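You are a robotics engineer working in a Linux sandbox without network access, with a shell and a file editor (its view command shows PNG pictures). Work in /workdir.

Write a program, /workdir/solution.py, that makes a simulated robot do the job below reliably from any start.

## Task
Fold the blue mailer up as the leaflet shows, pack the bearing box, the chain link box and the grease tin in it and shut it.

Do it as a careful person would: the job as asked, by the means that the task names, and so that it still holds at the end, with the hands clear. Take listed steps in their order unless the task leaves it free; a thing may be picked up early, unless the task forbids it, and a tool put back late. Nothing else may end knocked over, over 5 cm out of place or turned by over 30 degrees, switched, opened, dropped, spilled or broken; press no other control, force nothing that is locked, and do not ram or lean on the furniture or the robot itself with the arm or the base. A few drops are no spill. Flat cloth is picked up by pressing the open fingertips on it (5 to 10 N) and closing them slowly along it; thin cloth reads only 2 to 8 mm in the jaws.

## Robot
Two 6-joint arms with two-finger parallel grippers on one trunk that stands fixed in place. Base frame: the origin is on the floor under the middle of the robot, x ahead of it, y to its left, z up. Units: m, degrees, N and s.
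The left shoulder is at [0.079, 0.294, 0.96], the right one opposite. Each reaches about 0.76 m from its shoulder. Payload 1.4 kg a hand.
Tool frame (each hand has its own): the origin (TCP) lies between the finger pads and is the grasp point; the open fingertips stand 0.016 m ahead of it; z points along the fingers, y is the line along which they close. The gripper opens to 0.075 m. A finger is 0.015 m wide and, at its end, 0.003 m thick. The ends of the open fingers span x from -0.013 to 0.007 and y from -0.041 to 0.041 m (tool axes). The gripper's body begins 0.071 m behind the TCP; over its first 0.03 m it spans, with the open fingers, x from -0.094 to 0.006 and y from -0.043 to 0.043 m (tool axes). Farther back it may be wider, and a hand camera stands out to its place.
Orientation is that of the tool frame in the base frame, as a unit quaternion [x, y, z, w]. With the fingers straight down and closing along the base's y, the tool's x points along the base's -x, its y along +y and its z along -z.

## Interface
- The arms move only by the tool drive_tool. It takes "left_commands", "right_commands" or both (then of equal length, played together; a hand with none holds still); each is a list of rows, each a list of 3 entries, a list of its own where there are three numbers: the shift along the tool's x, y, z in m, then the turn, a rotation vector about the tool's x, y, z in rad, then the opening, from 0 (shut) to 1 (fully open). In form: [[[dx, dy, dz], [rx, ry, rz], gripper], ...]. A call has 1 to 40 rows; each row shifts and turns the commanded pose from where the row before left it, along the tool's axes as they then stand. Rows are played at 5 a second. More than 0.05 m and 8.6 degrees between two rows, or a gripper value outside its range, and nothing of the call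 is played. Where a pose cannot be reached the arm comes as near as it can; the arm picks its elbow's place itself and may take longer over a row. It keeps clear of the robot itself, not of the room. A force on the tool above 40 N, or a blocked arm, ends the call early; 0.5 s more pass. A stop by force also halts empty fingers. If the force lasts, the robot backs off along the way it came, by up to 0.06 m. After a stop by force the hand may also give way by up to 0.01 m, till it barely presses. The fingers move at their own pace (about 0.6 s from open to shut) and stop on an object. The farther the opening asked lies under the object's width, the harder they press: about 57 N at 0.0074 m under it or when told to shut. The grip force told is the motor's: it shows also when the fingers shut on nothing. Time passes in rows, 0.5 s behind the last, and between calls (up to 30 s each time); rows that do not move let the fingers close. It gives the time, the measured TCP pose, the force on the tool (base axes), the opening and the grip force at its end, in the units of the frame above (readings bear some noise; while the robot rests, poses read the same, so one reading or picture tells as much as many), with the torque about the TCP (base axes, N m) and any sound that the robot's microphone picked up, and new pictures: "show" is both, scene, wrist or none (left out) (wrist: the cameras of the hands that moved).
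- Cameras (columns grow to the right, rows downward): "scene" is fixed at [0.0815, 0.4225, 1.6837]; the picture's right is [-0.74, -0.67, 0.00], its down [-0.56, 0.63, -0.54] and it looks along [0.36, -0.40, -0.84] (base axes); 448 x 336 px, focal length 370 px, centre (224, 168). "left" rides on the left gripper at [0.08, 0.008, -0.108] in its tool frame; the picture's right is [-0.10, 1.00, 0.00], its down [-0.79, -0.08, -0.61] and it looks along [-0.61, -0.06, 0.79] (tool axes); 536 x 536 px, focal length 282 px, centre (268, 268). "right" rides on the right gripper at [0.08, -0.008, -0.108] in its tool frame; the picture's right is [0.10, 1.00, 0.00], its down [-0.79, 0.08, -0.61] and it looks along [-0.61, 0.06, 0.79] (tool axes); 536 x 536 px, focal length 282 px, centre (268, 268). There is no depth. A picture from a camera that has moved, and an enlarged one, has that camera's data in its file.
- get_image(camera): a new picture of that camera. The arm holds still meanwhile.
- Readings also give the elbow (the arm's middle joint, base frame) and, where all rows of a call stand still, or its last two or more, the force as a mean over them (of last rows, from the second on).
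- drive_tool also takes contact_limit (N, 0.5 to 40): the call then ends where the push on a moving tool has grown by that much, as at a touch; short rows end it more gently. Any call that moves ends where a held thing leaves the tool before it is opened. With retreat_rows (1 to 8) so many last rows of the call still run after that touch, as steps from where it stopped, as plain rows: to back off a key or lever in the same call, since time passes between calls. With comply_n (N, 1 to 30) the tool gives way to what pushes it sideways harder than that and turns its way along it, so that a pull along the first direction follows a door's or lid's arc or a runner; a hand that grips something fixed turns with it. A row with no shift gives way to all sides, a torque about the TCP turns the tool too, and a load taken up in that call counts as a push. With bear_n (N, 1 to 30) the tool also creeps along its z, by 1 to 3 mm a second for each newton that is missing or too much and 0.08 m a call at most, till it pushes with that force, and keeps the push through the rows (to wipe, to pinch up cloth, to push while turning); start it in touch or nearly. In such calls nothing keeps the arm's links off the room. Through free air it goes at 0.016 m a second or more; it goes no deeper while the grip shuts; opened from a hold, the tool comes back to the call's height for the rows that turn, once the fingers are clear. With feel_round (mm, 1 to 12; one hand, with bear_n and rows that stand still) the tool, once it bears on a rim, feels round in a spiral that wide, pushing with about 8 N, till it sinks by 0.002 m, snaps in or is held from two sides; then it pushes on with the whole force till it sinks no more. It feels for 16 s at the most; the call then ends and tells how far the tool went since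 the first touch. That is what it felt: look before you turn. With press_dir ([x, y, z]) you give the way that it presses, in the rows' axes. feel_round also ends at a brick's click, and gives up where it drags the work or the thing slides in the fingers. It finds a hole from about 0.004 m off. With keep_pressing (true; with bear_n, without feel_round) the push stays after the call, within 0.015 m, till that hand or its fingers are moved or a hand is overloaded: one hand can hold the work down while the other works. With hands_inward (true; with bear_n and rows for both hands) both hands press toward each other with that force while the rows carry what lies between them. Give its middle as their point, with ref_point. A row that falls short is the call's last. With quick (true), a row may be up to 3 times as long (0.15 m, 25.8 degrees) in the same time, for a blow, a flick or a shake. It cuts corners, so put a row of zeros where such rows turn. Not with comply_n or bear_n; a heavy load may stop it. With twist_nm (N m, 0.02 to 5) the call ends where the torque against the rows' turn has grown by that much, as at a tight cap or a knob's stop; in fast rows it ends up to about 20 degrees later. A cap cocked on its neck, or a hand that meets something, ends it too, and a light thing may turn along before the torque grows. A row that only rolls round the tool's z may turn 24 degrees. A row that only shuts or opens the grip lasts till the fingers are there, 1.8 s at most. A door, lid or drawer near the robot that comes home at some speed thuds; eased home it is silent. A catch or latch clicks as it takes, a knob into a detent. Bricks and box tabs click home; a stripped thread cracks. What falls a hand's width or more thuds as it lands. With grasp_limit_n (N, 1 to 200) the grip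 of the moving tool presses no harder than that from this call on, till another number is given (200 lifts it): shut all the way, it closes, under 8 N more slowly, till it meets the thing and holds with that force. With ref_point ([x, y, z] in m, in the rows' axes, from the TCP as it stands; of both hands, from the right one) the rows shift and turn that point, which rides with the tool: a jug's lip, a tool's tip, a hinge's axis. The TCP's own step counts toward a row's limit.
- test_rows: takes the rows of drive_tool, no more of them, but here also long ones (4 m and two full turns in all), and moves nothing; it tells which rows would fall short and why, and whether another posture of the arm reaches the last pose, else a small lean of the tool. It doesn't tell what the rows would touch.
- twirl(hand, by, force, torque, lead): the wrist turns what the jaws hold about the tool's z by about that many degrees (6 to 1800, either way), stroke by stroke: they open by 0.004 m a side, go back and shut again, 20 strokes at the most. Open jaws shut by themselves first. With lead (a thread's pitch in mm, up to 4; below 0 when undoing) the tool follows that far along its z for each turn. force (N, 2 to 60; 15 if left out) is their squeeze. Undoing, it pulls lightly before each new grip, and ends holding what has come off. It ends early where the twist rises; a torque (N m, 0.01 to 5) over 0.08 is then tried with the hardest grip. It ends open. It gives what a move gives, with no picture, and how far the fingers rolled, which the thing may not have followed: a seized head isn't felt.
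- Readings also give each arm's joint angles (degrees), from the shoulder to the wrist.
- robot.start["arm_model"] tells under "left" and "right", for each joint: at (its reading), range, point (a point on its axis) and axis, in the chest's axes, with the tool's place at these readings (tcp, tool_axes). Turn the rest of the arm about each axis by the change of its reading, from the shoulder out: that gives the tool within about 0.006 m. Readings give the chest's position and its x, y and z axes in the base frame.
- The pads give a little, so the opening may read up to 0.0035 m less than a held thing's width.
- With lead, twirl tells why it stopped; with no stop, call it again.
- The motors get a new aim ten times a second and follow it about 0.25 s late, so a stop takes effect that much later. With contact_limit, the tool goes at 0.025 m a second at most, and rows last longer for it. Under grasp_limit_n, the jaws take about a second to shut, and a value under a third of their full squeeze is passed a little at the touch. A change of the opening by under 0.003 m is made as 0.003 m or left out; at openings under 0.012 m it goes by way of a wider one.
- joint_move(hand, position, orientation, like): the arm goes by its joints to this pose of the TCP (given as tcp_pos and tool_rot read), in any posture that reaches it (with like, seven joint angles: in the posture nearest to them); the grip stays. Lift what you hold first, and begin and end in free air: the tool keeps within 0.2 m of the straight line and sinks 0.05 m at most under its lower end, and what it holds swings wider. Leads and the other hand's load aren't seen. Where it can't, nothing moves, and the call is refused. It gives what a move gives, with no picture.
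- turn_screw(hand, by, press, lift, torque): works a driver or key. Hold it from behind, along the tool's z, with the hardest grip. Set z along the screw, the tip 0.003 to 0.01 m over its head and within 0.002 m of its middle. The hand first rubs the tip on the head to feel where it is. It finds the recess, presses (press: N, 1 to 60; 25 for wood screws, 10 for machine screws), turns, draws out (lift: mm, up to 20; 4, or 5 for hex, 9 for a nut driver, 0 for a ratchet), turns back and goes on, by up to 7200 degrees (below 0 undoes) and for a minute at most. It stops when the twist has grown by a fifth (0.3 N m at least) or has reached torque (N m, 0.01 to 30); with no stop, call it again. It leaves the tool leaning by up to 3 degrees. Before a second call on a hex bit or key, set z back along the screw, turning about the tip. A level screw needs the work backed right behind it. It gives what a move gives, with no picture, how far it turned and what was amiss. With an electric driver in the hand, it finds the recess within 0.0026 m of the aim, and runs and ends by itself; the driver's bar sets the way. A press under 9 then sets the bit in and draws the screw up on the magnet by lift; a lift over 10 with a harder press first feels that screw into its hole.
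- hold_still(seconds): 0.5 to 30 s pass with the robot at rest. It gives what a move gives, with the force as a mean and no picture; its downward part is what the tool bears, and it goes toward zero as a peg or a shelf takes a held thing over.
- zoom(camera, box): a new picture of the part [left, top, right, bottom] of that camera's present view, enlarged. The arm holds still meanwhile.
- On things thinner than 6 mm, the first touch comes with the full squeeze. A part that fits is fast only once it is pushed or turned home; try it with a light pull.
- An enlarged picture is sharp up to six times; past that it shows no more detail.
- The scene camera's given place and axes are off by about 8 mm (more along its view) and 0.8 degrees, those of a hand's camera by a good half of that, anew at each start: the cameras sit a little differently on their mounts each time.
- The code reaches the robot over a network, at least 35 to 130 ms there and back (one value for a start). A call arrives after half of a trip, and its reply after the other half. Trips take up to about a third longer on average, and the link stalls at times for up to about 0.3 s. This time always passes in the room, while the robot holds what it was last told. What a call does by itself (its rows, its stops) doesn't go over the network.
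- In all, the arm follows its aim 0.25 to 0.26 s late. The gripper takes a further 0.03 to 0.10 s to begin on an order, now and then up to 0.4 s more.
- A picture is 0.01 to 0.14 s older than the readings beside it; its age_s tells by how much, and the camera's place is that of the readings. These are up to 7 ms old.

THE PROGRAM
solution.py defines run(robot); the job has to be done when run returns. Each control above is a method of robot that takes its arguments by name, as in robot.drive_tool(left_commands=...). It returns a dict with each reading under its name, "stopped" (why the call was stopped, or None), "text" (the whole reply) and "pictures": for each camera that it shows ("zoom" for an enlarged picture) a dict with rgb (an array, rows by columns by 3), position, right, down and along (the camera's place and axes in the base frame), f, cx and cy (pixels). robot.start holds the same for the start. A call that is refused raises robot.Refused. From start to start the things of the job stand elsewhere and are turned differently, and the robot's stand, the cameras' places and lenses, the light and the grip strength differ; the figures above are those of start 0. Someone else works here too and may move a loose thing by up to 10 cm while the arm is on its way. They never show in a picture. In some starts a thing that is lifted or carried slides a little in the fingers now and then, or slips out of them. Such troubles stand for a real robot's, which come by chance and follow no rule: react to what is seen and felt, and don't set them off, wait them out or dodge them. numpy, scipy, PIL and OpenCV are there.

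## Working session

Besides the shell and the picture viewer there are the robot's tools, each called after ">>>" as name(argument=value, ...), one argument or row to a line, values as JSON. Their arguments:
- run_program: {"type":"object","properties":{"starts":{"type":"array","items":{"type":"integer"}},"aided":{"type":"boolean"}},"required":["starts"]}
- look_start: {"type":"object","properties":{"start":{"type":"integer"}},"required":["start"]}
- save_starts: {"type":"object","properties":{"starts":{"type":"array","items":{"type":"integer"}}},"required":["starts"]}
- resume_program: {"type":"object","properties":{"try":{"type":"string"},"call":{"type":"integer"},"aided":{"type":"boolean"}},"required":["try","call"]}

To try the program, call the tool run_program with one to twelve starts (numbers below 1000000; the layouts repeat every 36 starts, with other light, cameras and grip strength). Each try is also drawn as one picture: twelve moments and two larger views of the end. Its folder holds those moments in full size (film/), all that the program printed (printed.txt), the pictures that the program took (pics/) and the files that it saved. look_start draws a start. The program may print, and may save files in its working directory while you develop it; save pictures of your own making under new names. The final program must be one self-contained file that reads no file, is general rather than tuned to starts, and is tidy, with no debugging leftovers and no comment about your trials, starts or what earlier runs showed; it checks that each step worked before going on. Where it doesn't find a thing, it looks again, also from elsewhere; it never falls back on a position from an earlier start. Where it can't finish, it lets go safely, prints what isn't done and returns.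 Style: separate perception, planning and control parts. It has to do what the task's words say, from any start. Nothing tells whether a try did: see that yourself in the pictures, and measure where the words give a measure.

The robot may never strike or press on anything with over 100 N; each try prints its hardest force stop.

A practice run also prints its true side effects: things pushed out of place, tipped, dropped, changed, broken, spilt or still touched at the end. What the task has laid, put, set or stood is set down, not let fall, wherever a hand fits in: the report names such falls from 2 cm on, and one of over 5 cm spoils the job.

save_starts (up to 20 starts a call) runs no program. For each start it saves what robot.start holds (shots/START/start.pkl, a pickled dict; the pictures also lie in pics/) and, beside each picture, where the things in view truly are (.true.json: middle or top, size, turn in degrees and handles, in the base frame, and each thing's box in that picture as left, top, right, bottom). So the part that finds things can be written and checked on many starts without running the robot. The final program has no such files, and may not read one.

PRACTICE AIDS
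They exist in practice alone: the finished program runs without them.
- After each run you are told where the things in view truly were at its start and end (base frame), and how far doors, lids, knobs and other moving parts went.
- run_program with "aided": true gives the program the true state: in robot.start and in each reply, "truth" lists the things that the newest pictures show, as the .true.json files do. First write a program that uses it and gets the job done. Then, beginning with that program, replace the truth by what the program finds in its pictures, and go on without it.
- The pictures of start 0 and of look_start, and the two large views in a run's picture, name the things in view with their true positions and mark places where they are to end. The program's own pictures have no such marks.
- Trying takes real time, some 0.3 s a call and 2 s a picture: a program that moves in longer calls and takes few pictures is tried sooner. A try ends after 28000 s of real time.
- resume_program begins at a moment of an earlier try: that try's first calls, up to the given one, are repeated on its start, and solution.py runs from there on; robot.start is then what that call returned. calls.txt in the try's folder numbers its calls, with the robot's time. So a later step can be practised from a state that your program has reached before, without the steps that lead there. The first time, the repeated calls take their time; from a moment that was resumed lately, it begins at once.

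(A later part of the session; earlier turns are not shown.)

```bash
cd /workdir; cat dev/e_strokes.py
```

```text
# =============================================================================
# Planning: what the hands do
# =============================================================================

TIP = np.array([0, 0, 0.016])
SHOULDERS = {"left": np.array([0.06, 0.3, 0.96]), "right": np.array([0.06, -0.3, 0.96])}
PARKED = np.radians([-35, 0, 95, 80, 90, 0])
BENCH_FRONT = 0.34


def bench_place(x, y, yaw):
    return Pose([x, y, BENCH + CARD], turn(EZ, yaw))


# Where the mailer has to stand for the arms to reach each of its parts.
WALL_PLACES = {"back": bench_place(0.375, 0.23, 14), "front": bench_place(0.42, 0.232, -5)}
EAR_PLACES = {1: bench_place(0.365, 0.235, 4), -1: bench_place(0.372, 0.228, -15)}


def at(R, point, tool_point=TIP):
    """The tool pose that has this point of the tool at that place."""
    return Pose(np.asarray(point) - R @ tool_point, R)


def leaning(hand, point, lean, swing=0.0, roll=0.0):
    """Fingers down, rolled, then leant away from the shoulder or, by swing, to a side of that."""
    return turn(EZ, heading(point - SHOULDERS[hand]) + swing) @ turn(EY, -lean) @ turn(EZ, roll) @ DOWN


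def any_attitude(hand, point, chance):
    ahead, aside, roll = chance.uniform([-15, -35, -100], [55, 35, 100])
    swing = heading([ahead, aside])
    return leaning(hand, point, np.hypot(ahead, aside), swing, roll - swing)


def leading_corner(R, way=-EZ):
    """The point of the shut fingertips that, going this way, meets a face first."""
    return TIP + np.clip(8 * way @ R, -1, 1) * [0.0055, 0.0028, 0]


def survey_postures(model, hand, blank, count, chance):
    """Postures that look at the flat blank and together tell most about the arm's errors."""
    postures = []
    for _ in range(3000):
        point = blank.p + chance.uniform([-0.15, -0.2, 0.07], [0.12, 0.15, 0.18])
        R = any_attitude(hand, point, chance)
        camera, sight = Pose(point, R) @ model.mount.p, R @ unit([-0.33, 0, 0.9])
        if sight[2] > -0.65 or camera[2] < 0.86 or camera[0] < 0.24 or point[0] < 0.28 or point[1] < -0.03:
            continue
        if np.linalg.norm(camera + sight * (blank.p[2] - camera[2]) / sight[2] - blank @ [0.03, 0, 0]) > 0.11:
            continue
        q, miss = model.solve(Pose(point, R), model.chain.home, margin=np.radians(8))
        if miss < 1e-4 and room_clearance(arm_spheres(model, q, FULL_GAP)).min() > 0.025:
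            postures.append(q)
            if len(postures) == 50:
                break
    weights = np.diag([2000] * 3 + [300] * 3)
    lessons = [weights @ model.camera_jacobian(q, np.zeros(6)) * ArmModel.SPREAD for q in postures]
    known, chosen = np.eye(30), []
    for _ in range(min(count, len(postures))):
        k = int(np.argmax([np.linalg.slogdet(known + lesson.T @ lesson)[1] for lesson in lessons]))
        known += lessons[k].T @ lessons[k]
        lessons.pop(k)
        chosen.append(postures.pop(k))
    return sorted(chosen, key=lambda q: q[5])


def viewing_posture(model, hand, view, mailer, names, space, chance):
    """A posture from which this hand's camera tells most about the mailer's place and these creases."""
    target = np.mean([mailer.panels[name] @ PANELS[name].outline.mean(0) for name in [*names, "floor"]], 0)
    options = []
    for _ in range(300):
        R = any_attitude(hand, target, chance)
        camera = target - R @ unit([-0.6, 0, 0.8]) * chance.uniform(0.2, 0.33)
        q = find_posture(model, at(R, camera, model.mount.p))
        if q is None or joint_margin(model, q) < 5:
            continue
        spheres = arm_spheres(model, q, 0.0)
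        if space.clearance(spheres) < 0.02:
            continue
        there = view.taken_from(model.camera(q), np.vstack([spheres, space.other]))
        edges = EdgeSet(there, there.pose, mailer)
        rates = pixel_rates(mailer, names, edges.owners, edges.points, edges.slope) * np.r_[0.1, 0.1, [1] * (len(names) + 1)]
        options.append((np.trace(np.linalg.inv(rates.T @ rates + 10 * np.eye(len(names) + 3))), len(options), q))
        if len(options) == 14:
            break
    return min(options)[2] if options else None


def bracing(push, lift):
    return np.r_[-0.8 * push[:2], lift]


def drag_steps(pose, spot, force, start, goal):
    path = np.array([start.toward(goal, k) @ spot for k in np.linspace(0, 1, 7)])
    return [Step(pose.shifted(b - path[0]), force=force * (0.6 * (b - a) / (np.linalg.norm(b - a) + 2e-4) - EZ))
            for a, b in zip(path, path[1:])]


def drag_spots(hand, mailer):
    """Flat parts of the mailer, in mm, on which this hand may press to slide it."""
    side = 1 if hand == "left" else -1
    spots = [(20, 125), (0, 125), (40, 125), (0, 70)] if mailer.angles["back"] < 20 else [(0, 185), (20, 185), (38, 185)]
    return [(x, side * y) for x, y in spots]


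def press_stroke(hand, spot, attitude, force, mailer, gap=0.0, push=None, goal=None):
    """The fingertips press on a flat part of the mailer, to bear a push or to drag it to a goal."""
    point = mailer.pose @ spot
    R = leaning(hand, point, *attitude)
    down = at(R, point, leading_corner(R))
    parts = {"approach": [Step(down.shifted(0.05 * EZ), gap=gap), Step(down.shifted(0.008 * EZ))],
             "press": [Step(down, speed=0.02), Step(down, force=-force / 2 * EZ), Step(down, force=-force * EZ)]}
    if push is not None:
        parts["brace"] = [Step(down, force=bracing(push, -force))]
    if goal is not None:
        parts["drag"] = drag_steps(down, spot, force, mailer.pose, goal)
    parts["approach"][0].fits = goal is None and point[0] > BENCH_FRONT or goal is not None and (goal @ spot)[0] > BENCH_FRONT
    return Stroke(**parts)


def press_designs(hand, spots, force, gap=0.0, **more):
    """With a gap, both fingertips have to touch, so the hand is not rolled."""
    attitudes = [(lean, swing, 0) for lean in (0, 15, 28, 40, 50) for swing in (0, -25, 25, -50, 50, -80, 80)]
    if not gap:
        attitudes += [(lean, swing, roll) for lean, swing, _ in attitudes if lean for roll in (-45, 45, -90, 90)]
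    attitudes.sort(key=lambda a: a[0] + abs(a[1]) / 4 + abs(a[1] + a[2]) / 6)
    return [partial(press_stroke, hand, np.r_[spot, 0] * MM, attitude, force, gap=gap, **more)
            for spot in spots for attitude in attitudes]


class Swing:
    """Polar coordinates about a crease, at some distance along it."""

    def __init__(self, mailer, name, along=0.0):
        hinge, self.axis = mailer.crease(name)
        self.up = mailer.panels[PANELS[name].parent].R[:, 2]
        self.out = np.cross(self.up, self.axis)
        self.centre = hinge + along * self.axis

    def radial(self, angle):
        return np.cos(np.radians(angle)) * self.out + np.sin(np.radians(angle)) * self.up

    def point(self, angle, radius, ahead=0.0):
        return self.centre + radius * self.radial(angle) + ahead * self.radial(angle + 90)


def pusher(way, lean, tilt, flip):
    """Orientation of shut fingers that push along a level way with their flat side, and
    their foremost corner. They point ahead by tilt, and sideways, off the robot, by lean."""
    side = np.cross(EZ, way)
    side *= np.sign(side @ [1, 0.3, 0])
    z = unit(side * np.sin(np.radians(lean)) - EZ * np.cos(np.radians(lean)) + way * np.tan(np.radians(tilt)))
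    x = np.cross(way, z)
    R = tool_axes(z, x * np.sign(x @ side) * flip)
    return R, np.array([leading_corner(R)[0], 0.003 * np.sign(R[:, 1] @ way), TIP[2]])


def rest_angle(overbend):
    return 0.57 * (overbend - 10)


def lift_stroke(name, along, length, path, lean, flip, mailer):
    """Takes a flap up off the bench by friction, the fingers pushing on its edge as they rise,
    and tips it over along a path of bends."""
    R, corner = pusher(-Swing(mailer, name, along).out, lean, -4, flip)

    def step(shape, beyond, under, force=0.0, down=0.0, **more):
        swing = Swing(mailer.bent(shape), name, along)
        radial = swing.radial(shape[name])
        point = swing.point(shape[name], length + beyond) - under * (radial if radial @ R[:, 1] * corner[1] > 0 else EZ)
        return Step(at(R, point, corner), force=-force * radial - down * EZ, **more)

    def rising(bends):
        angle = sum(bends.get(crease, 0) for crease in lineage(name))
        under, force = np.interp(angle, (48, 80), (0.0015, 0.012)), np.interp(angle, (40, 75), (6, 0))
        return step(bends, -0.004, under, force, speed=0.008 + min(angle, 90) / 1800, bends=bends)

    flat, rest = {name: 0}, {crease: rest_angle(top) for crease, top in path[-1].items()}
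    back = [{crease: top + k * (rest[crease] - top) for crease, top in path[-1].items()} for k in (0.25, 0.5, 0.75, 1)]
    clear = step(rest | {name: rest[name] - 10}, 0.014, 0, bends=rest)
    return Stroke(
        handled=tuple(panel for crease in path[-1] for panel in carried_by(crease)),
        approach=[step(flat, 0.005, -0.04, gap=0.0), step(flat, 0.005, -0.006)],
        touch=[step(flat, 0.005, 0.002, speed=0.015)] + [step(flat, 0.005, 0.0025, down=4)] * 3
        + [step(flat, -0.004, 0.0025, 9, down=3, speed=0.01)] * 2 + [step(flat, -0.004, 0.0025, 7.5, down=1.5)] * 2,
        work=[step(flat, -0.004, 0.0015, 7, speed=0.002)] + [rising({name: a}) for a in range(3, 43, 3)]
        + [rising(bends) for bends in path],
        leave=[step(bends, -0.004, 0.008, bends=bends) for bends in back] + [clear, Step(clear.pose.shifted(0.025 * EZ))])


def ear_lifts(wall):
    ear = sided("ear_" + wall, 1)
    return [partial(lift_stroke, ear, -0.005 if wall == "back" else 0.005, 0.0525,
                    [{ear: angle} for angle in range(48, 112, 7)], 0, flip) for flip in (-1, 1)]


def curled(side, outer, roll):
    """The bends of a side wall whose inner half is rolled over by this angle."""
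    return {sided("outer", side): outer, sided("inner", side): roll / 2}


def side_lifts(side):
    path = [curled(side, 0, roll) for roll in range(48, 105, 7)]
    return [partial(lift_stroke, sided("inner", side), 0.0, 0.0608, path, lean, flip)
            for lean in (0, 10, 18) for flip in (1, -1)]


def roll_stroke(side, along, lean, flip, mailer):
    """Shut fingers get behind the lifted inner wall and raise the outer wall by it. They open,
    so that one backs the outer wall while the other rolls the inner one over the ears and down,
    and pinch its tabs home."""
    outer, inner = sided("outer", side), sided("inner", side)
    wall = Swing(mailer, outer, side * along)

    def step(angle, roll, under, tilt, behind=0.0, force=1.0, straddle=None, **more):
        bends, direction = curled(side, angle, roll), angle + roll
        R, corner = pusher(-wall.out, lean, tilt, flip)
        edge = Swing(mailer.bent(bends), inner, side * along).point(roll / 2, 0.0608, -CARD / 2)
        face = max(direction, 105 - tilt)
        point = edge - under * wall.radial(face) - behind * wall.radial(face + 90)
        corner[1] *= np.interp(direction + tilt, (170, 195), (1, 1e-3))
        gap = 0.0
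        if straddle is not None:
            tip = at(R, point, corner) @ (corner * [1, 0, 1])
            across = np.sign(corner[1]) * R[:, 1] @ wall.radial(angle + 90)
            gap = min(FULL_GAP, ((tip - wall.centre) @ wall.radial(angle + 90) + CARD / 2) / across + straddle)
        corner[1] += np.sign(corner[1]) * gap / 2
        return Step(at(R, point, corner), gap=gap, force=force * wall.radial(direction + 90), bends=bends, **more)

    now, rolled = mailer.angles[outer], 2 * mailer.angles[inner]
    start, roll = step(now, rolled, 0.025, 22, behind=0.012, force=0), max(rolled + 10, 56)
    raising = [step(now, r, 0.025, 22) for r in np.linspace(rolled, roll, 3)]
    raising += [step(angle, roll, 0.025, 26, force=1.5) for angle in np.linspace(now, 84, 9)[1:]]
    steep = np.interp(roll, (56, 90), (46, 25))
    opening = [step(84, roll, 0.025, tilt, straddle=straddle, speed=0.02)
               for tilt, straddle in ((steep - 22, None), *[(steep - 22, 0.02)] * 3, (steep, 0.015), (steep, 0.0))]
    rolling = [step(np.interp(r, (110, 170), (86, 90)), r, np.interp(r, (60, 120), (0.025, 0.018)),
                    np.interp(r, (56, 90, 120, 170), (46, 27, 18, 0)), straddle=0.0, speed=0.02)
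               for r in np.linspace(roll + 8, 180, 12)]
    last = rolling[-1]
    return Stroke(
        handled=(outer, sided("top", side), inner, sided("ear_front", side), sided("ear_back", side)),
        approach=[Step(start.pose.shifted(0.04 * EZ), gap=0.0), start],
        lift=raising, open=opening, work=rolling[:4], work2=rolling[4:8], work3=rolling[8:],
        pinch=[Step(last.pose, gap=0.0)] * 5 + [Step(last.pose, force=-5 * EZ)] * 2 + [Step(last.pose)],
        leave=[Step(last.pose, gap=0.026)] * 3 + [Step(last.pose @ Pose(-0.06 * EZ), bends=last.bends)])


def upright_stroke(wall, side, slant, flip, mailer):
    """Pinches a folded ear from above, draws the wall upright by it and lets it back gently."""
    ear, outward = sided("ear_" + wall, side), 1 if wall == "back" else -1
    z = turn(EZ, -side * outward * slant) @ (-side * EY)
    grip = Pose([outward * (HALF_DEPTH + 0.046), side * (0.114 + outward * 0.006), -CARD / 2], tool_axes(z, flip * np.cross(EZ, z)))

    def held(angle, **more):
        return Step(mailer.bent({wall: angle}).panels[ear] @ grip, bends={wall: angle}, **more)

    start, last = held(mailer.angles[wall]), held(81, speed=0.01)
    return Stroke(
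        handled=(ear,),
        approach=[Step(start.pose @ Pose(-0.05 * EZ), gap=0.024), start],
        grasp=[Step(start.pose, gap=0.008), Step(start.pose, gap=0.0), Step(start.pose)],
        work=[held(angle, speed=0.02) for angle in (80, 88, 95, 88)] + [last],
        leave=[Step(last.pose, gap=0.02)] * 3 + [Step(last.pose @ Pose(-0.05 * EZ), bends={wall: 80})])


def upright_designs(wall, side):
    slants = (55, 45, 35) if wall == "back" else (90, 82, 100, 115)
    return [partial(upright_stroke, wall, side, slant, flip) for slant in slants for flip in (1, -1)]


def roll_designs(side):
    return [partial(roll_stroke, side, along, lean, flip)
            for along in (-0.01, -0.018) for lean in (26, 32, 20) for flip in (-1, 1)]


def carry_stroke(wall, slant, flip, path, mailer):
    """Pinches the wall's left ear and turns the wall by it, there and back to where it will rest.

    path: the ear's angle for some angles of the wall, from the lowest to the highest."""
    ear, outward = sided("ear_" + wall, 1), 1 if wall == "back" else -1
    now, ear_now, top = mailer.angles[wall], mailer.angles[ear], path[-1][0]
    spot = np.array([outward * (HALF_DEPTH + 0.034 + slant * 0.00022), 0.128, -CARD / 2])
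    grip = Pose(spot, tool_axes(turn(EZ, -outward * slant) @ -EY, flip * outward * EX))

    def held(angle, ear_angle=None, **more):
        bends = {wall: angle, ear: np.interp(angle, *zip(*path)) if ear_angle is None else ear_angle}
        return Step(mailer.bent(bends).panels[ear] @ grip, bends=bends, **more)

    def bearing(angle):
        return held(angle, force=-np.interp(angle, (100, 160), (2, 5)) * EZ)

    def off(step, distance):
        return step.pose.shifted(distance * mailer.bent(step.bends).panels[ear].R[:, 1])

    lowest = np.clip(path[0][0], now, now + 10)
    rest = np.clip(rest_angle(top), lowest, 88)
    first, start, last = held(lowest), held(now, ear_now), held(rest)
    start.pose.R = first.pose.R
    gap = 0.018 + 0.0007 * (abs(first.bends[ear] - ear_now) + lowest - now)
    angles = np.linspace(lowest, top, 2 + int(top - lowest) // 8)[1:]
    ears = [ear for _, ear in path]
    ear_rest = np.clip(max(ear_now, rest_angle(max(ears))), None, min(ears) + 30)
    return Stroke(
        handled=(ear,),
        approach=[Step(off(start, 0.052), gap=gap), Step(off(start, 0.038))],
        grasp=[Step(start.pose), Step(first.pose, gap=0.006, bends=first.bends), Step(first.pose, gap=0.0)],
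        work=[bearing(a) for a in angles],
        back=[bearing(a) for a in angles[-2::-1] if a > rest + 3] + [last],
        release=[Step(last.pose, gap=0.024)] * 3,
        leave=[Step(off(last, 0.015) @ Pose(-0.03 * EZ), bends={wall: rest, ear: ear_rest})])


def carry_plans(wall):
    """Groups of ways to turn a wall by its ear, those that take it farthest first, with how far."""
    def group(slants, flip, paths):
        return paths[0][-1][0], [partial(carry_stroke, wall, slant, flip, path) for path in paths for slant in slants]

    if wall == "front":
        return [group((41, 37, 45), 1, [((0, ear), (60, 28), (85, 0), (105, -18), (120, -25)) for ear in (35, 48)])]
    over = ((75, 25), (90, 8), (110, -12), (130, -25), (165, -33))
    return [group((39, 42, 36, 46), 1, [((low, ear), *over) for low in (46, 52) for ear in (32, 38, 26)]),
            group((36, 32, 28), -1, [((30, ear), (60, 65), (top, 60)) for top in (95, 88) for ear in (60, 70, 80)]),
            group((0, -5, -10), -1, [((0, ear), (20, 80), (top, 80)) for top in (62, 55) for ear in (50, 60, 70)])]


def tip_over_stroke(name, along, length, top, tilt, flip, mailer):
    """Gets behind the edge of a flap that stands off the bench, and pushes it over."""
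    swing, now = Swing(mailer, name, along), mailer.angles[name]
    R, corner = pusher(-swing.out, 0, tilt, flip)
    rest = rest_angle(top)

    def step(angle, beyond=0.0, force=0.0, bend=None):
        under_edge = swing.point(min(angle, 90), length) + beyond * swing.out - 0.013 * EZ
        point = under_edge if angle < 90 else swing.point(angle, length - 0.013, -CARD / 2)
        return Step(at(R, point, corner), force=force * swing.radial(angle + 90), bends={name: bend or angle})

    first, clear = step(now, 0.014), step(min(rest, 90) - 18, 0.006, bend=rest)
    return Stroke(
        approach=[Step(first.pose.shifted(0.04 * EZ), gap=0.0), first],
        work=[step(a, force=a / 60) for a in np.linspace(now, top, 2 + int(top - now) // 9)],
        leave=[step(a, bend=max(a, rest)) for a in np.linspace(top, min(rest, 90) - 10, 8)[1:]]
        + [clear, Step(clear.pose.shifted(0.035 * EZ))])


def push_stroke(name, along, radius, top, lever, first, last, mailer):
    """Pushes a flap round with the fingertips, and lets it spring back.

    lever: no part of the fingers may touch it nearer to its crease than this;
    first and last: the tool's orientations at the two ends of the push, in the mailer's frame."""
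    swing, now = Swing(mailer, name, along), mailer.angles[name]
    rest = max(now, rest_angle(top))
    extent = (PANELS[name].outline - PANELS[name].hinge) @ PANELS[name].axis - along

    def step(angle, behind=0.0, force=0.0):
        R = mailer.pose.R @ Pose(R=first).toward(Pose(R=last), np.clip((angle - now) / (top - now), 0, 1)).R
        way = swing.radial(angle + 90)
        step = Step(at(R, swing.point(angle, radius, -CARD / 2 - behind), leading_corner(R, way)),
                    force=force * way, bends={name: angle if force or behind > 0.01 else max(angle, rest)})
        centres, radii = step.pose @ HAND_SPHERES[:, :3] - swing.centre, HAND_SPHERES[:, 3]
        out, height = centres @ swing.radial(angle), centres @ swing.axis
        facing = (out > 0) & (out < radius + 0.012) & (height > extent.min() - radii / 2) & (height < extent.max() + radii / 2)
        allowed = np.where(out < lever, 0.0, 0.004) - behind / 2
        step.fits = not np.any(facing & (centres @ way + radii + CARD / 2 > allowed))
        return step

    start, clear = step(now, 0.013), step(rest - 5, 0.008)
    return Stroke(
        handled=(name,),
        approach=[Step(start.pose @ Pose(-0.055 * EZ), gap=0.0), start],
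        work=[step(a, force=0.3 + a / 150) for a in np.linspace(now, top, 2 + int(top - now) // 12)],
        leave=[step(a) for a in np.linspace(top, rest, 6)[1:]] + [clear, Step(clear.pose @ Pose(-0.06 * EZ))])


ATTITUDES = [turn(EZ, bearing) @ turn(EY, -lean) @ turn(EZ, roll) @ DOWN
             for lean, bearings in ((0, 1), (15, 6), (30, 12), (42, 16), (54, 18))
             for bearing in np.arange(bearings) * 360 / bearings for roll in range(0, 360, 30)]


def steered_designs(model, mailer, design, space_at):
    """Fills in the two orientations of a design: pairs, near to each other, that suit its two ends."""
    firsts, lasts = [], []
    for R in ATTITUDES:
        stroke = design(R, R, mailer)
        work = stroke.parts["work"]
        for suited, steps in ((firsts, [work[0], *stroke.parts["approach"]]), (lasts, work[-1:])):
            end = Stroke(stroke.handled, end=steps)
            end.rate(model, space_at, 3.0)
            if end.merit > 3.0:
                suited.append((min(end.merit, 16), R, end.postures[0]))
    pairs = sorted(product(firsts, lasts), key=lambda pair: (
        6 * np.abs(pair[0][2] - pair[1][2]).sum() - min(pair[0][0], pair[1][0])))
    return [partial(design, first[1], last[1]) for first, last in pairs[:80]]
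```

```bash
cd /workdir; cat dev/f_ctl.py dev/g_job.py dev/x_dev.py
```

```text
# =============================================================================
# Control
# =============================================================================

ROW_TIME = 0.2


class Arm:
    """One arm's state, and the rows that make its soft joints follow a path."""

    def __init__(self, start, hand):
        self.hand, self.model = hand, ArmModel(start, hand)
        self.chain = self.model.chain
        self.q = joint_reading(start, hand)
        self.aim, self.command = self.q.copy(), self.q.copy()
        self.way, self.force = np.zeros(6), np.zeros(3)
        self.gap = min(FULL_GAP, start[hand + "_finger_gap"])
        self.trim = np.zeros((2, 6))

    def pose(self):
        return self.model.tool(self.q, self.way)

    def goal(self):
        return self.model.tool(self.aim, self.way)

    def camera(self):
        return self.model.camera(self.q + self.model.give(self.q, self.force), self.way)

    def spheres(self):
        """The room that the arm takes, both where it is and where it is told to be."""
        return np.vstack([arm_spheres(self.model, q, self.gap) for q in (self.aim, self.command)])

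    def lag(self):
        """How far each joint trails its command, for the way it last went."""
        load = np.abs(self.chain.weight_torque(self.aim))
        friction = np.radians([0.33, 0.4, 0.7, 0.5, 0.6, 0.6] + load * [0, 0.09, 0.02, 0.7, 0.7, 0])
        forward = (1 + self.way) / 2
        return self.way * friction + forward * self.trim[1] + (1 - forward) * self.trim[0]

    def learn_lag(self):
        """Takes most of what the resting arm is short of its aim into the lag."""
        self.trim += (0.5 + 0.25 * np.array([-self.way, self.way])) * np.clip(self.aim - self.q, -0.012, 0.012)

    def row_counts(self, steps, speed):
        counts, pose = [], self.goal()
        for step in steps:
            distance, angle = pose.gap(step.pose)
            pace, pose = (step.speed or speed) * ROW_TIME, step.pose
            counts.append(int(max(1, np.ceil(max(distance / pace, angle / min(7.0, pace * 400)) - 0.02))))
        return counts

    def track(self, steps, speed, counts=None):
        """Joint aims, gaps and forces, one for each row, along straight lines through the steps."""
        out, q, pose, gap, force = [], self.aim, self.goal(), self.gap, self.force
        for step, count in zip(steps, self.row_counts(steps, speed) if counts is None else counts):
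            new_gap = gap if step.gap is None else step.gap
            for k in np.arange(1, count + 1) / count:
                q, miss = self.model.solve(pose.toward(step.pose, k), q, self.way, margin=np.radians(1.5))
                if miss > 0.002:
                    raise JobFailed(f"the {self.hand} arm cannot reach {np.round(step.pose.p, 3)}")
                out.append((q, gap + k * (new_gap - gap), force + k * (step.force - force)))
            pose, gap, force = step.pose, new_gap, step.force
        return out

    def joint_track(self, postures, gap=None):
        out, q = [], self.aim
        for posture in postures:
            travel = self.chain.forward(q)[0].gap(self.chain.forward(posture)[0])[0]
            count = int(max(1, np.ceil(max(np.degrees(np.abs(posture - q)).max() / 7, travel / 0.035))))
            out += [(q + (posture - q) * k / count, self.gap if gap is None else gap, np.zeros(3))
                    for k in range(1, count + 1)]
            q = posture
        return out

    def advance(self, aim, gap, force):
        """The command that brings the joints to this aim against their friction."""
        change = aim - self.aim
        self.way = np.where(np.abs(change) > np.radians(0.04), np.sign(change),
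                            np.clip(self.way + change / np.radians(0.04), -1, 1))
        self.aim, self.gap, self.force = aim, gap, force
        self.trim *= np.exp(-np.abs(change).max())
        return self.clamp(aim + self.lag() + self.chain.lead(aim, force))

    def clamp(self, q):
        return np.clip(q, self.chain.limits[:, 0] + 0.004, self.chain.limits[:, 1] - 0.004)

    def rows_needed(self, command):
        distance, angle = self.chain.forward(self.command)[0].gap(self.chain.forward(command)[0])
        return int(max(1, np.ceil(max(distance / 0.046, angle / 8.2))))

    def rows_to(self, command, count):
        first, last = self.chain.forward(self.command)[0], self.chain.forward(command)[0]
        rows, before = [], first
        for k in range(1, count + 1):
            pose = first.toward(last, k / count)
            change = before.inverse() @ pose
            rows.append([change.p.tolist(), log_rot(change.R).tolist(), float(np.clip(self.gap / FULL_GAP, 0, 1))])
            before = pose
        self.command = command
        return rows


class Body:
    """Both arms and the cameras, behind the robot's calls."""

    def __init__(self, robot):
        self.robot, self.reply = robot, robot.start
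        self.arms = {hand: Arm(robot.start, hand) for hand in HANDS}

    def _read(self, reply):
        self.reply = reply
        for hand, arm in self.arms.items():
            if hand + "_joint angles" in reply:
                arm.q = joint_reading(reply, hand)
        return reply

    def _play(self, rows, **options):
        count = len(next(iter(rows.values())))
        for first in range(0, count, 40):
            commands = {hand + "_commands": r[first:first + 40] for hand, r in rows.items()}
            reply = self._read(self.robot.drive_tool(**commands, **options))
            if reply["stopped"] or "out of reach" in reply["text"]:
                for hand in rows:
                    self._start_afresh(self.arms[hand])
                raise JobFailed(reply["stopped"] or [l for l in reply["text"].split("\n") if "out of reach" in l][0])

    @staticmethod
    def _start_afresh(arm):
        arm.aim, arm.command = arm.q.copy(), arm.q.copy()
        arm.way, arm.force = np.zeros(6), np.zeros(3)

    def follow(self, tracks, rest=1, **options):
        """Plays the arms' tracks together; the shorter one holds still at its end."""
        rows = {hand: [] for hand in tracks}
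        for k in range(max(len(track) for track in tracks.values()) + rest):
            commands = {hand: self.arms[hand].advance(*track[k]) if k < len(track) else self.arms[hand].command
                        for hand, track in tracks.items()}
            count = max(self.arms[hand].rows_needed(command) for hand, command in commands.items())
            for hand, command in commands.items():
                rows[hand] += self.arms[hand].rows_to(command, count)
        self._play(rows, **options)

    def move(self, hand, steps, speed=0.04, **options):
        """One hand goes through its steps; if the other holds the work down, it leans against the push."""
        tracks, holder = {hand: self.arms[hand].track(steps, speed)}, self.arms[other(hand)]
        if holder.force.any() and any(force.any() for _, _, force in tracks[hand]) or holder.force[:2].any():
            tracks[holder.hand] = [(holder.aim, holder.gap, bracing(force, holder.force[2]))
                                   for _, _, force in tracks[hand]]
        self.follow(tracks, **options)

    def move_both(self, steps, speed=0.04, **options):
        """Both hands go through their steps, keeping pace with each other."""
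        counts = np.max([self.arms[hand].row_counts(steps[hand], speed) for hand in HANDS], 0)
        self.follow({hand: self.arms[hand].track(steps[hand], speed, counts) for hand in HANDS}, **options)

    def settle(self, hand, within=0.003):
        """Nudges the joints that have stuck well short of their aim or slid past it."""
        arm = self.arms[hand]
        for _ in range(2):
            arm.learn_lag()
            if arm.pose().gap(arm.goal())[0] < within:
                break
            error = arm.aim - arm.q
            log('      settle',np.round(np.degrees(error),2),'%.1f'%(arm.pose().gap(arm.goal())[0]*1e3))
            arm.way = np.where(error * arm.way > 0, np.sign(error), 0.6 * np.sign(error) * (np.abs(error) > 0.003))
            self.follow({hand: [(arm.aim, arm.gap, arm.force)]}, rest=2)

    def look(self, hand):
        picture = self.robot.get_image(camera=hand)["pictures"][hand]
        blockers = [arm_spheres(arm.model, arm.q, arm.gap) for arm in self.arms.values()]
        return View(picture, self.arms[hand].camera(), np.vstack(blockers), 8 if self.arms[hand].force.any() else 1)


# =============================================================================
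# The job
# =============================================================================

class Job:
    def __init__(self, robot):
        self.body = Body(robot)
        self.arms = self.body.arms
        self.mailer = None
        self.chance = np.random.default_rng(0)

    # ---- moving about ----

    def space(self, hand):
        return Space(self.mailer.cloud(), self.arms[other(hand)].spheres())

    def go(self, hand, posture, gap=None, rest=1):
        """Takes an arm through free space to a posture."""
        arm = self.arms[hand]
        route = find_route(arm.model, arm.aim, posture, max(arm.gap, gap or 0.0), self.space(hand))
        self.body.follow({hand: arm.joint_track(route, gap)}, rest=rest)
        if rest > 2:
            arm.learn_lag()

    def let_go(self, hand):
        """Takes the pressure off a hand that holds the mailer down, and lifts it."""
        arm = self.arms[hand]
        if arm.force.any():
            pose = arm.goal()
            self.body.move(hand, [Step(pose, force=arm.force / 2), Step(pose), Step(pose.shifted(0.04 * EZ))], rest=4)

    def park(self, hand):
        self.let_go(hand)
        self.go(hand, PARKED)

    def plan(self, hand, designs, others=np.zeros((0, 4))):
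        stroke = choose_stroke(self.arms[hand].model, self.mailer, designs, spaces(self.mailer, others))
        if stroke is None:
            raise JobFailed(f"the {hand} hand has no room to work")
        logplan(hand, stroke)
        return stroke

    def hold_down(self, hand, spots, force, work):
        """Presses the mailer on the bench, out of the way of the other hand's stroke."""
        arm = self.arms[hand]
        states = {tuple(step.bends.items()) for step in work.steps() if step.bends}
        card = np.vstack([self.mailer.bent(dict(bends)).cloud() for bends in states | {()}])
        space = Space(card, work.swept())
        push = max((step.force for step in work.steps()), key=lambda force: np.linalg.norm(force[:2]))
        if arm.force.any() and not push[:2].any() and space.clearance(arm.spheres(), touching=True) > 0.002:
            return
        stroke = choose_stroke(arm.model, self.mailer, press_designs(hand, spots, force, 0.06, push=push), lambda *_: space)
        if stroke is None:
            raise JobFailed(f"the {hand} hand has no room to hold the mailer down")
        log('hold', hand, stroke.design.args[1:3], '%.1f' % stroke.merit)
        self.let_go(hand)
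        if sphere_distances(stroke.swept(), self.arms[other(hand)].spheres()).min() < 0.03:
            self.park(other(hand))
        self.go(hand, stroke.postures[0], 0.06)
        self.body.move(hand, stroke.parts["approach"], rest=2)
        self.body.settle(hand, 0.005)
        self.body.move(hand, stroke.parts["press"])

    def perform(self, hand, stroke, watch):
        """Goes to the stroke's beginning, looks again, and does it as the mailer then stands."""
        self.let_go(hand)
        self.go(hand, stroke.postures[0], stroke.steps()[0].gap, rest=4)
        self.observe({name: 3 for name in watch}, [hand], insist=False)
        stroke = stroke.design(self.mailer)
        for name, steps in stroke.parts.items():
            self.body.move(hand, steps, rest={"leave": 4, "approach": 2}.get(name, 1), grasp_limit_n=25)
            if name == "approach":
                self.body.settle(hand)
            if name not in ('approach', 'release', 'leave'): log('   ', name, err(self.body, hand))
            if getattr(self,'snaps',0): snap(self,hand,'s%03d%s'%(self.body.robot.n,name))
        self.mailer = self.mailer.bent([step.bends for step in stroke.steps() if step.bends][-1])
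        self.observe(watch, mover=hand)

    # ---- the flat blank ----

    def calibrate(self):
        blank = locate_flat_blank([View(p) for p in self.body.reply["pictures"].values()], BENCH + CARD)
        self.mailer = Mailer(blank)
        calibration = Calibration({hand: arm.model for hand, arm in self.arms.items()}, BENCH + CARD)
        calibration.new_stay(blank)
        for hand in HANDS:
            arm, views = self.arms[hand], []
            self.park(other(hand))
            for posture in survey_postures(arm.model, hand, self.mailer.pose, 8, self.chance):
                self.go(hand, posture, FULL_GAP, rest=4)
                views.append(self.body.look(hand))
                fit = fit_flat_blank(views[-1], calibration.blank().inverse() @ views[-1].pose)
                if fit is None:
                    log('nofit')
                    continue
                calibration.add(hand, arm.q.copy(), arm.way.copy(), *fit)
                calibration.solve()
                self.mailer = Mailer(calibration.blank())
            tips = find_fingertips(views, arm.model.mount)
            if tips is not None:
                calibration.tips[hand] = views[0], tips
            log(hand, tips is not None, np.round(calibration.solve(), 1))
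        self.mailer = Mailer(calibration.blank())

    def observe(self, spread=None, hands=HANDS, mover=None, insist=True):
        """Fits the mailer to new pictures; while it is in doubt, the mover looks from elsewhere."""
        spread = {name: 2.5 for name, angle in self.mailer.angles.items() if abs(angle) > 5} | (spread or {})
        views = {hand: self.body.look(hand) for hand in hands}
        for attempt in range(3):
            seen = track_mailer(list(views.values()), self.mailer, spread)
            if seen.unsure(spread) and mover:
                wide = {name: 40 for name in seen.unsure(spread) if spread.get(name, 0) > 6}
                seen = max(seen, track_mailer(list(views.values()), self.mailer, spread | wide), key=lambda s: s.merit)
            unsure = seen.unsure(spread)
            if attempt == 0:
                unsure += [name for name in spread if name not in unsure
                           and abs(seen.mailer.angles[name] - self.mailer.angles[name]) > 5 + spread[name]]
            report(self, list(views.values()), seen, spread)
            if not unsure or mover is None or attempt == 2:
                break
            posture = viewing_posture(self.arms[mover].model, mover, views[mover], self.mailer,
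                                      [name for name in unsure if name != "floor"], self.space(mover), self.chance)
            if posture is not None:
                self.go(mover, posture, rest=4)
                views[attempt] = self.body.look(mover)
        if insist or "floor" not in unsure:
            self.mailer = seen.mailer

    def drag(self, goal):
        """Both hands press on the mailer and slide it to the goal."""
        strokes, taken = {}, np.zeros((0, 4))
        for hand in HANDS[::-1]:
            strokes[hand] = self.plan(hand, press_designs(hand, drag_spots(hand, self.mailer), 8, goal=goal), taken)
            taken = strokes[hand].spheres[0]
        for hand in HANDS:
            self.let_go(hand)
        for hand, stroke in strokes.items():
            self.go(hand, stroke.postures[0], 0.0, rest=4)
        self.observe()
        for part in ("approach", "press"):
            self.body.move_both({hand: stroke.design(self.mailer).parts[part] for hand, stroke in strokes.items()})
        for _ in range(4):
            distance, angle = self.mailer.pose.gap(goal)
            if distance < 0.004 and angle < 1.5:
                break
            self.body.move_both({hand: drag_steps(self.arms[hand].goal(), stroke.design.args[1], 8, self.mailer.pose, goal)
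                                 for hand, stroke in strokes.items()}, rest=3)
            self.mailer = self.mailer.placed(goal)
            self.observe()
        for hand in HANDS:
            self.let_go(hand)

    def place(self, goal):
        for _ in range(4):
            distance, angle = self.mailer.pose.gap(goal)
            if distance < 0.01 and angle < 3:
                return
            self.drag(self.mailer.pose.toward(goal, min(1.0, 35 / max(angle, 1))))
        raise JobFailed("the mailer would not slide into place")

    # ---- the front and the back wall ----

    def lift_ear(self, wall):
        ear, outward = sided("ear_" + wall, 1), 1 if wall == "back" else -1
        stroke = self.plan("left", ear_lifts(wall))
        self.hold_down("right", [(x, -185) for x in (16 * outward, 0, 16)], 14, stroke)
        self.perform("left", stroke, {ear: 15})

    def first_feasible(self, hand, groups, enough=4.0):
        """The best stroke of the first group of designs that has one with enough margin, or None."""
        space_at = spaces(self.mailer)
        for designs in groups:
            stroke = choose_stroke(self.arms[hand].model, self.mailer, designs, space_at)
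            if stroke is not None and stroke.merit > enough:
                logplan(hand, stroke)
                return stroke
        raise JobFailed(f"the {hand} hand has no room to work")

    def steered(self, hand, design):
        return steered_designs(self.arms[hand].model, self.mailer, design, spaces(self.mailer))

    def raise_wall(self, wall):
        ear = sided("ear_" + wall, 1)
        self.place(WALL_PLACES[wall])
        for _ in range(8):
            now, ear_now = self.mailer.angles[wall], self.mailer.angles[ear]
            if now > 76:
                return
            if now < 12 and ear_now < 25:
                self.lift_ear(wall)
                continue
            if wall == "front" and now > 35 and ear_now < 22:
                groups = [[partial(tip_over_stroke, wall, along, 0.0626, 168, tilt, flip)
                           for tilt in (8, 16) for flip in (1, -1)] for along in (-0.03, 0.02)]
            else:
                groups = [designs for top, designs in carry_plans(wall) if rest_angle(top) > now - 5]
            stroke = self.first_feasible("left", groups)
            self.hold_down("right", [(0, -190), (16, -190)], 14, stroke)
            self.perform("left", stroke, {wall: 8, ear: 15, sided("ear_" + wall, -1): 6})
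            save('w%d' % self.body.robot.n, self)
        raise JobFailed(f"the {wall} wall would not stand up")

    def fold_ear(self, wall, side):
        ear, hand = sided("ear_" + wall, side), HANDS[side < 0]
        for _ in range(3):
            self.place(EAR_PLACES[side])
            down = -np.sign(self.mailer.crease(ear)[1][2])
            stroke = self.first_feasible(hand, (
                self.steered(hand, partial(push_stroke, ear, down * lower, 0.044, top, 0.03))
                for lower, top in ((0.012, 156), (0.0, 156), (0.0, 145), (-0.005, 134))))
            self.hold_down(other(hand), [(0, -190 * side), (16, -190 * side)], 14, stroke)
            self.perform(hand, stroke, {wall: 4, ear: 15})
            if self.mailer.angles[ear] > 62:
                return
        raise JobFailed(f"the {ear} would not fold in")

    # ---- the side walls ----

    def fold_side(self, side):
        hand = HANDS[side < 0]
        creases = list(curled(side, 0, 0))
        spots = [(x, -y * side) for y in (25, 40, 55) for x in (0, -8)]
        for _ in range(4):
            if self.mailer.angles[sided("inner", side)] > 10:
                break
            stroke = self.first_feasible(hand, [side_lifts(side)])
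            self.hold_down(other(hand), spots, 14, stroke)
            self.perform(hand, stroke, dict.fromkeys(creases, 10))
        self.snaps=1
        save('s%d' % self.body.robot.n, self)
        stroke = self.first_feasible(hand, [roll_designs(side)])
        self.hold_down(other(hand), spots, 14, stroke)
        self.perform(hand, stroke, dict.fromkeys(creases, 10))


import pickle, time, os, sys, types, traceback
np.set_printoptions(precision=4, suppress=True, linewidth=200)
def log(*a):
    open('log.txt','a').write(' '.join(str(x) for x in a)+'\n')
class Counted:
    def __init__(s,robot,n=0): s._r=robot; s.n=n; s.start=robot.start; s.Refused=robot.Refused; s.T={}; s.t=0; s._up(robot.start); s.A=true_angles(s); s.M=None
    def _up(s,r):
        s.t=r.get('time_s',s.t)
        if r.get('truth'): s.T=s.T|{t['name'].replace('blue mailer ',''):t for t in r['truth']}
    def __getattr__(s,k):
        if k.startswith('_'): raise AttributeError(k)
        f=getattr(s._r,k)
        def g(**kw):
            s.n+=1; r=f(**kw)
            if k=='drive_tool' and r.get('truth'): s.T={}
            s._up(r)
            if k=='drive_tool':
                A=true_angles(s); ch=[f"{short(n)}={v:.0f}" for n,v in sorted(A.items()) if abs(v-s.A.get(n,v))>2.5]
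                s.A|={n:v for n,v in A.items() if abs(v-s.A.get(n,999))>2.5}
                m=s.T.get('blue mailer')
                if m and (s.M is None or np.abs((np.r_[m['centre'],m['yaw']/400,m['tilt']/400]-s.M)).max()>.0035):
                    s.M=np.r_[m['centre'],m['yaw']/400,m['tilt']/400]; ch.append(f"M={m['centre']} {m['yaw']+90} t{m['tilt']}")
                if ch: log(f'      #{s.n}',*ch)
            snd=[l for l in r.get('text','').split('\n') if 'sound' in l.lower() or 'click' in l.lower()]
            if snd: log('   SOUND',s.n,snd,[k for k in r if 'sound' in k or 'hear' in k])
            return r
        return g
TN={'front wall':'front','back wall':'back','lid':'lid','tuck flap':'tuck'}
for _s in ('left','right'):
    for _a,_b in (('front ear','ear_front'),('back ear','ear_back'),('outer wall','outer'),('wall top','top'),('inner wall','inner'),('lid wing','wing')): TN[_s+' '+_a]=_b+'_'+_s
def short(n): return n.replace('_left','L').replace('_right','R').replace('ear_front','ef').replace('ear_back','eb')
def true_angles(robot): return {TN.get(k,k):t['now'] for k,t in robot.T.items() if 'now' in t}
def angles(robot):
    m=robot.T.get('blue mailer',{})
    return f"#{robot.n} M={m.get('centre',[0]*3)[:2]} {m.get('yaw',-90)+90:.0f} "+' '.join(f"{short(k)}={v:.0f}" for k,v in sorted(true_angles(robot).items()) if abs(v)>0.6)
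def logplan(hand,s):
    f=lambda a:('z%s x%s'%(np.round(a[:,2],1),np.round(a[:,0],1)) if a.ndim==2 else str(np.round(a,3))) if isinstance(a,np.ndarray) else str(round(a,3) if isinstance(a,float) else '' if isinstance(a,list) else a)
    log('plan',hand,s.design.func.__name__,' '.join(map(f,s.design.args)).replace('  ',' ').replace('. ',' '),'m%.0f'%s.merit)
def err(body,h):
    a=body.arms[h]; return f"err {np.round((a.pose().p-a.goal().p)*1e3).astype(int)} F {np.round(body.reply[h+'_force']).astype(int)}"
def report(job,views,seen,spread):
    r=job.body.robot; M=seen.mailer; T=true_angles(r)
    log(f"  see#{r.n}",np.round(M.pose.p[:2],3),'%.1f'%heading(M.pose.R[:,0]),'s%.2f/%d'%(seen.share(),len(seen.shown)),*[f"{short(n)}={M.angles[n]:.0f}"+(f"({T[n]:.0f})" if abs(T.get(n,M.angles[n])-M.angles[n])>2 else '') for n in spread if spread[n]>3 or abs(T.get(n,M.angles[n])-M.angles[n])>2],seen.unsure(spread) or '')
    _reg(); pickle.dump(([(dict(rgb=v.rgb,f=v.f,cx=v.centre[0],cy=v.centre[1]),v.pose.p,v.pose.R,v.blockers,v.slack) for v in views],M.pose.p,M.pose.R,M.angles,r.T),open(f'see{r.n:03d}.pkl','wb'))
def _reg():
    m=types.ModuleType('<run_path>'); m.__dict__.update(globals()); sys.modules['<run_path>']=m
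def save(name,job):
    _reg(); body=job.body; r,rep=body.robot,body.reply; body.robot=None; body.reply=None
    pickle.dump((job,r.n),open(name+'.pkl','wb')); body.robot,body.reply=r,rep; log('CHECKPOINT',name,r.n,'t',r.t)
def load(path,robot):
    _reg(); job,n=pickle.load(open('/workdir/runs/'+path+'.pkl','rb')); job.body.robot=Counted(robot,n); job.body.reply=robot.start
    for a in job.arms.values(): a.__dict__.setdefault('trim',np.zeros((2,6)))
    job.mailer=job.mailer.bent({})
    job.__dict__.setdefault('chance',np.random.default_rng(0))
    return job
def guarded(f):
    def run(robot):
        try: f(robot)
        except Exception as e: log("EXC",repr(e)[:600],[(f.name,f.lineno) for f in traceback.extract_tb(e.__traceback__)][2:])
    return run
def snap(job,hand,name,size=150):
    v=job.body.look(hand); a=job.arms[hand]
    u=v.project((a.pose()@TIP)[None])[0] if not isinstance(v.project((a.pose()@TIP)[None]),tuple) else v.project((a.pose()@TIP)[None])[0][0]
    x,y=int(u[0]),int(u[1]); im=np.pad(v.rgb,((size,size),(size,size),(0,0)))[y:y+2*size,x:x+2*size]
    cv2.imwrite(name+'.png',cv2.resize(im[...,::-1].astype('u1'),(400,400),interpolation=cv2.INTER_CUBIC))
    log('snap',name,angles(job.body.robot),'tip',np.round(job.mailer.pose.inverse()@(a.pose()@TIP)*1e3,1),err(job.body,hand))
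```

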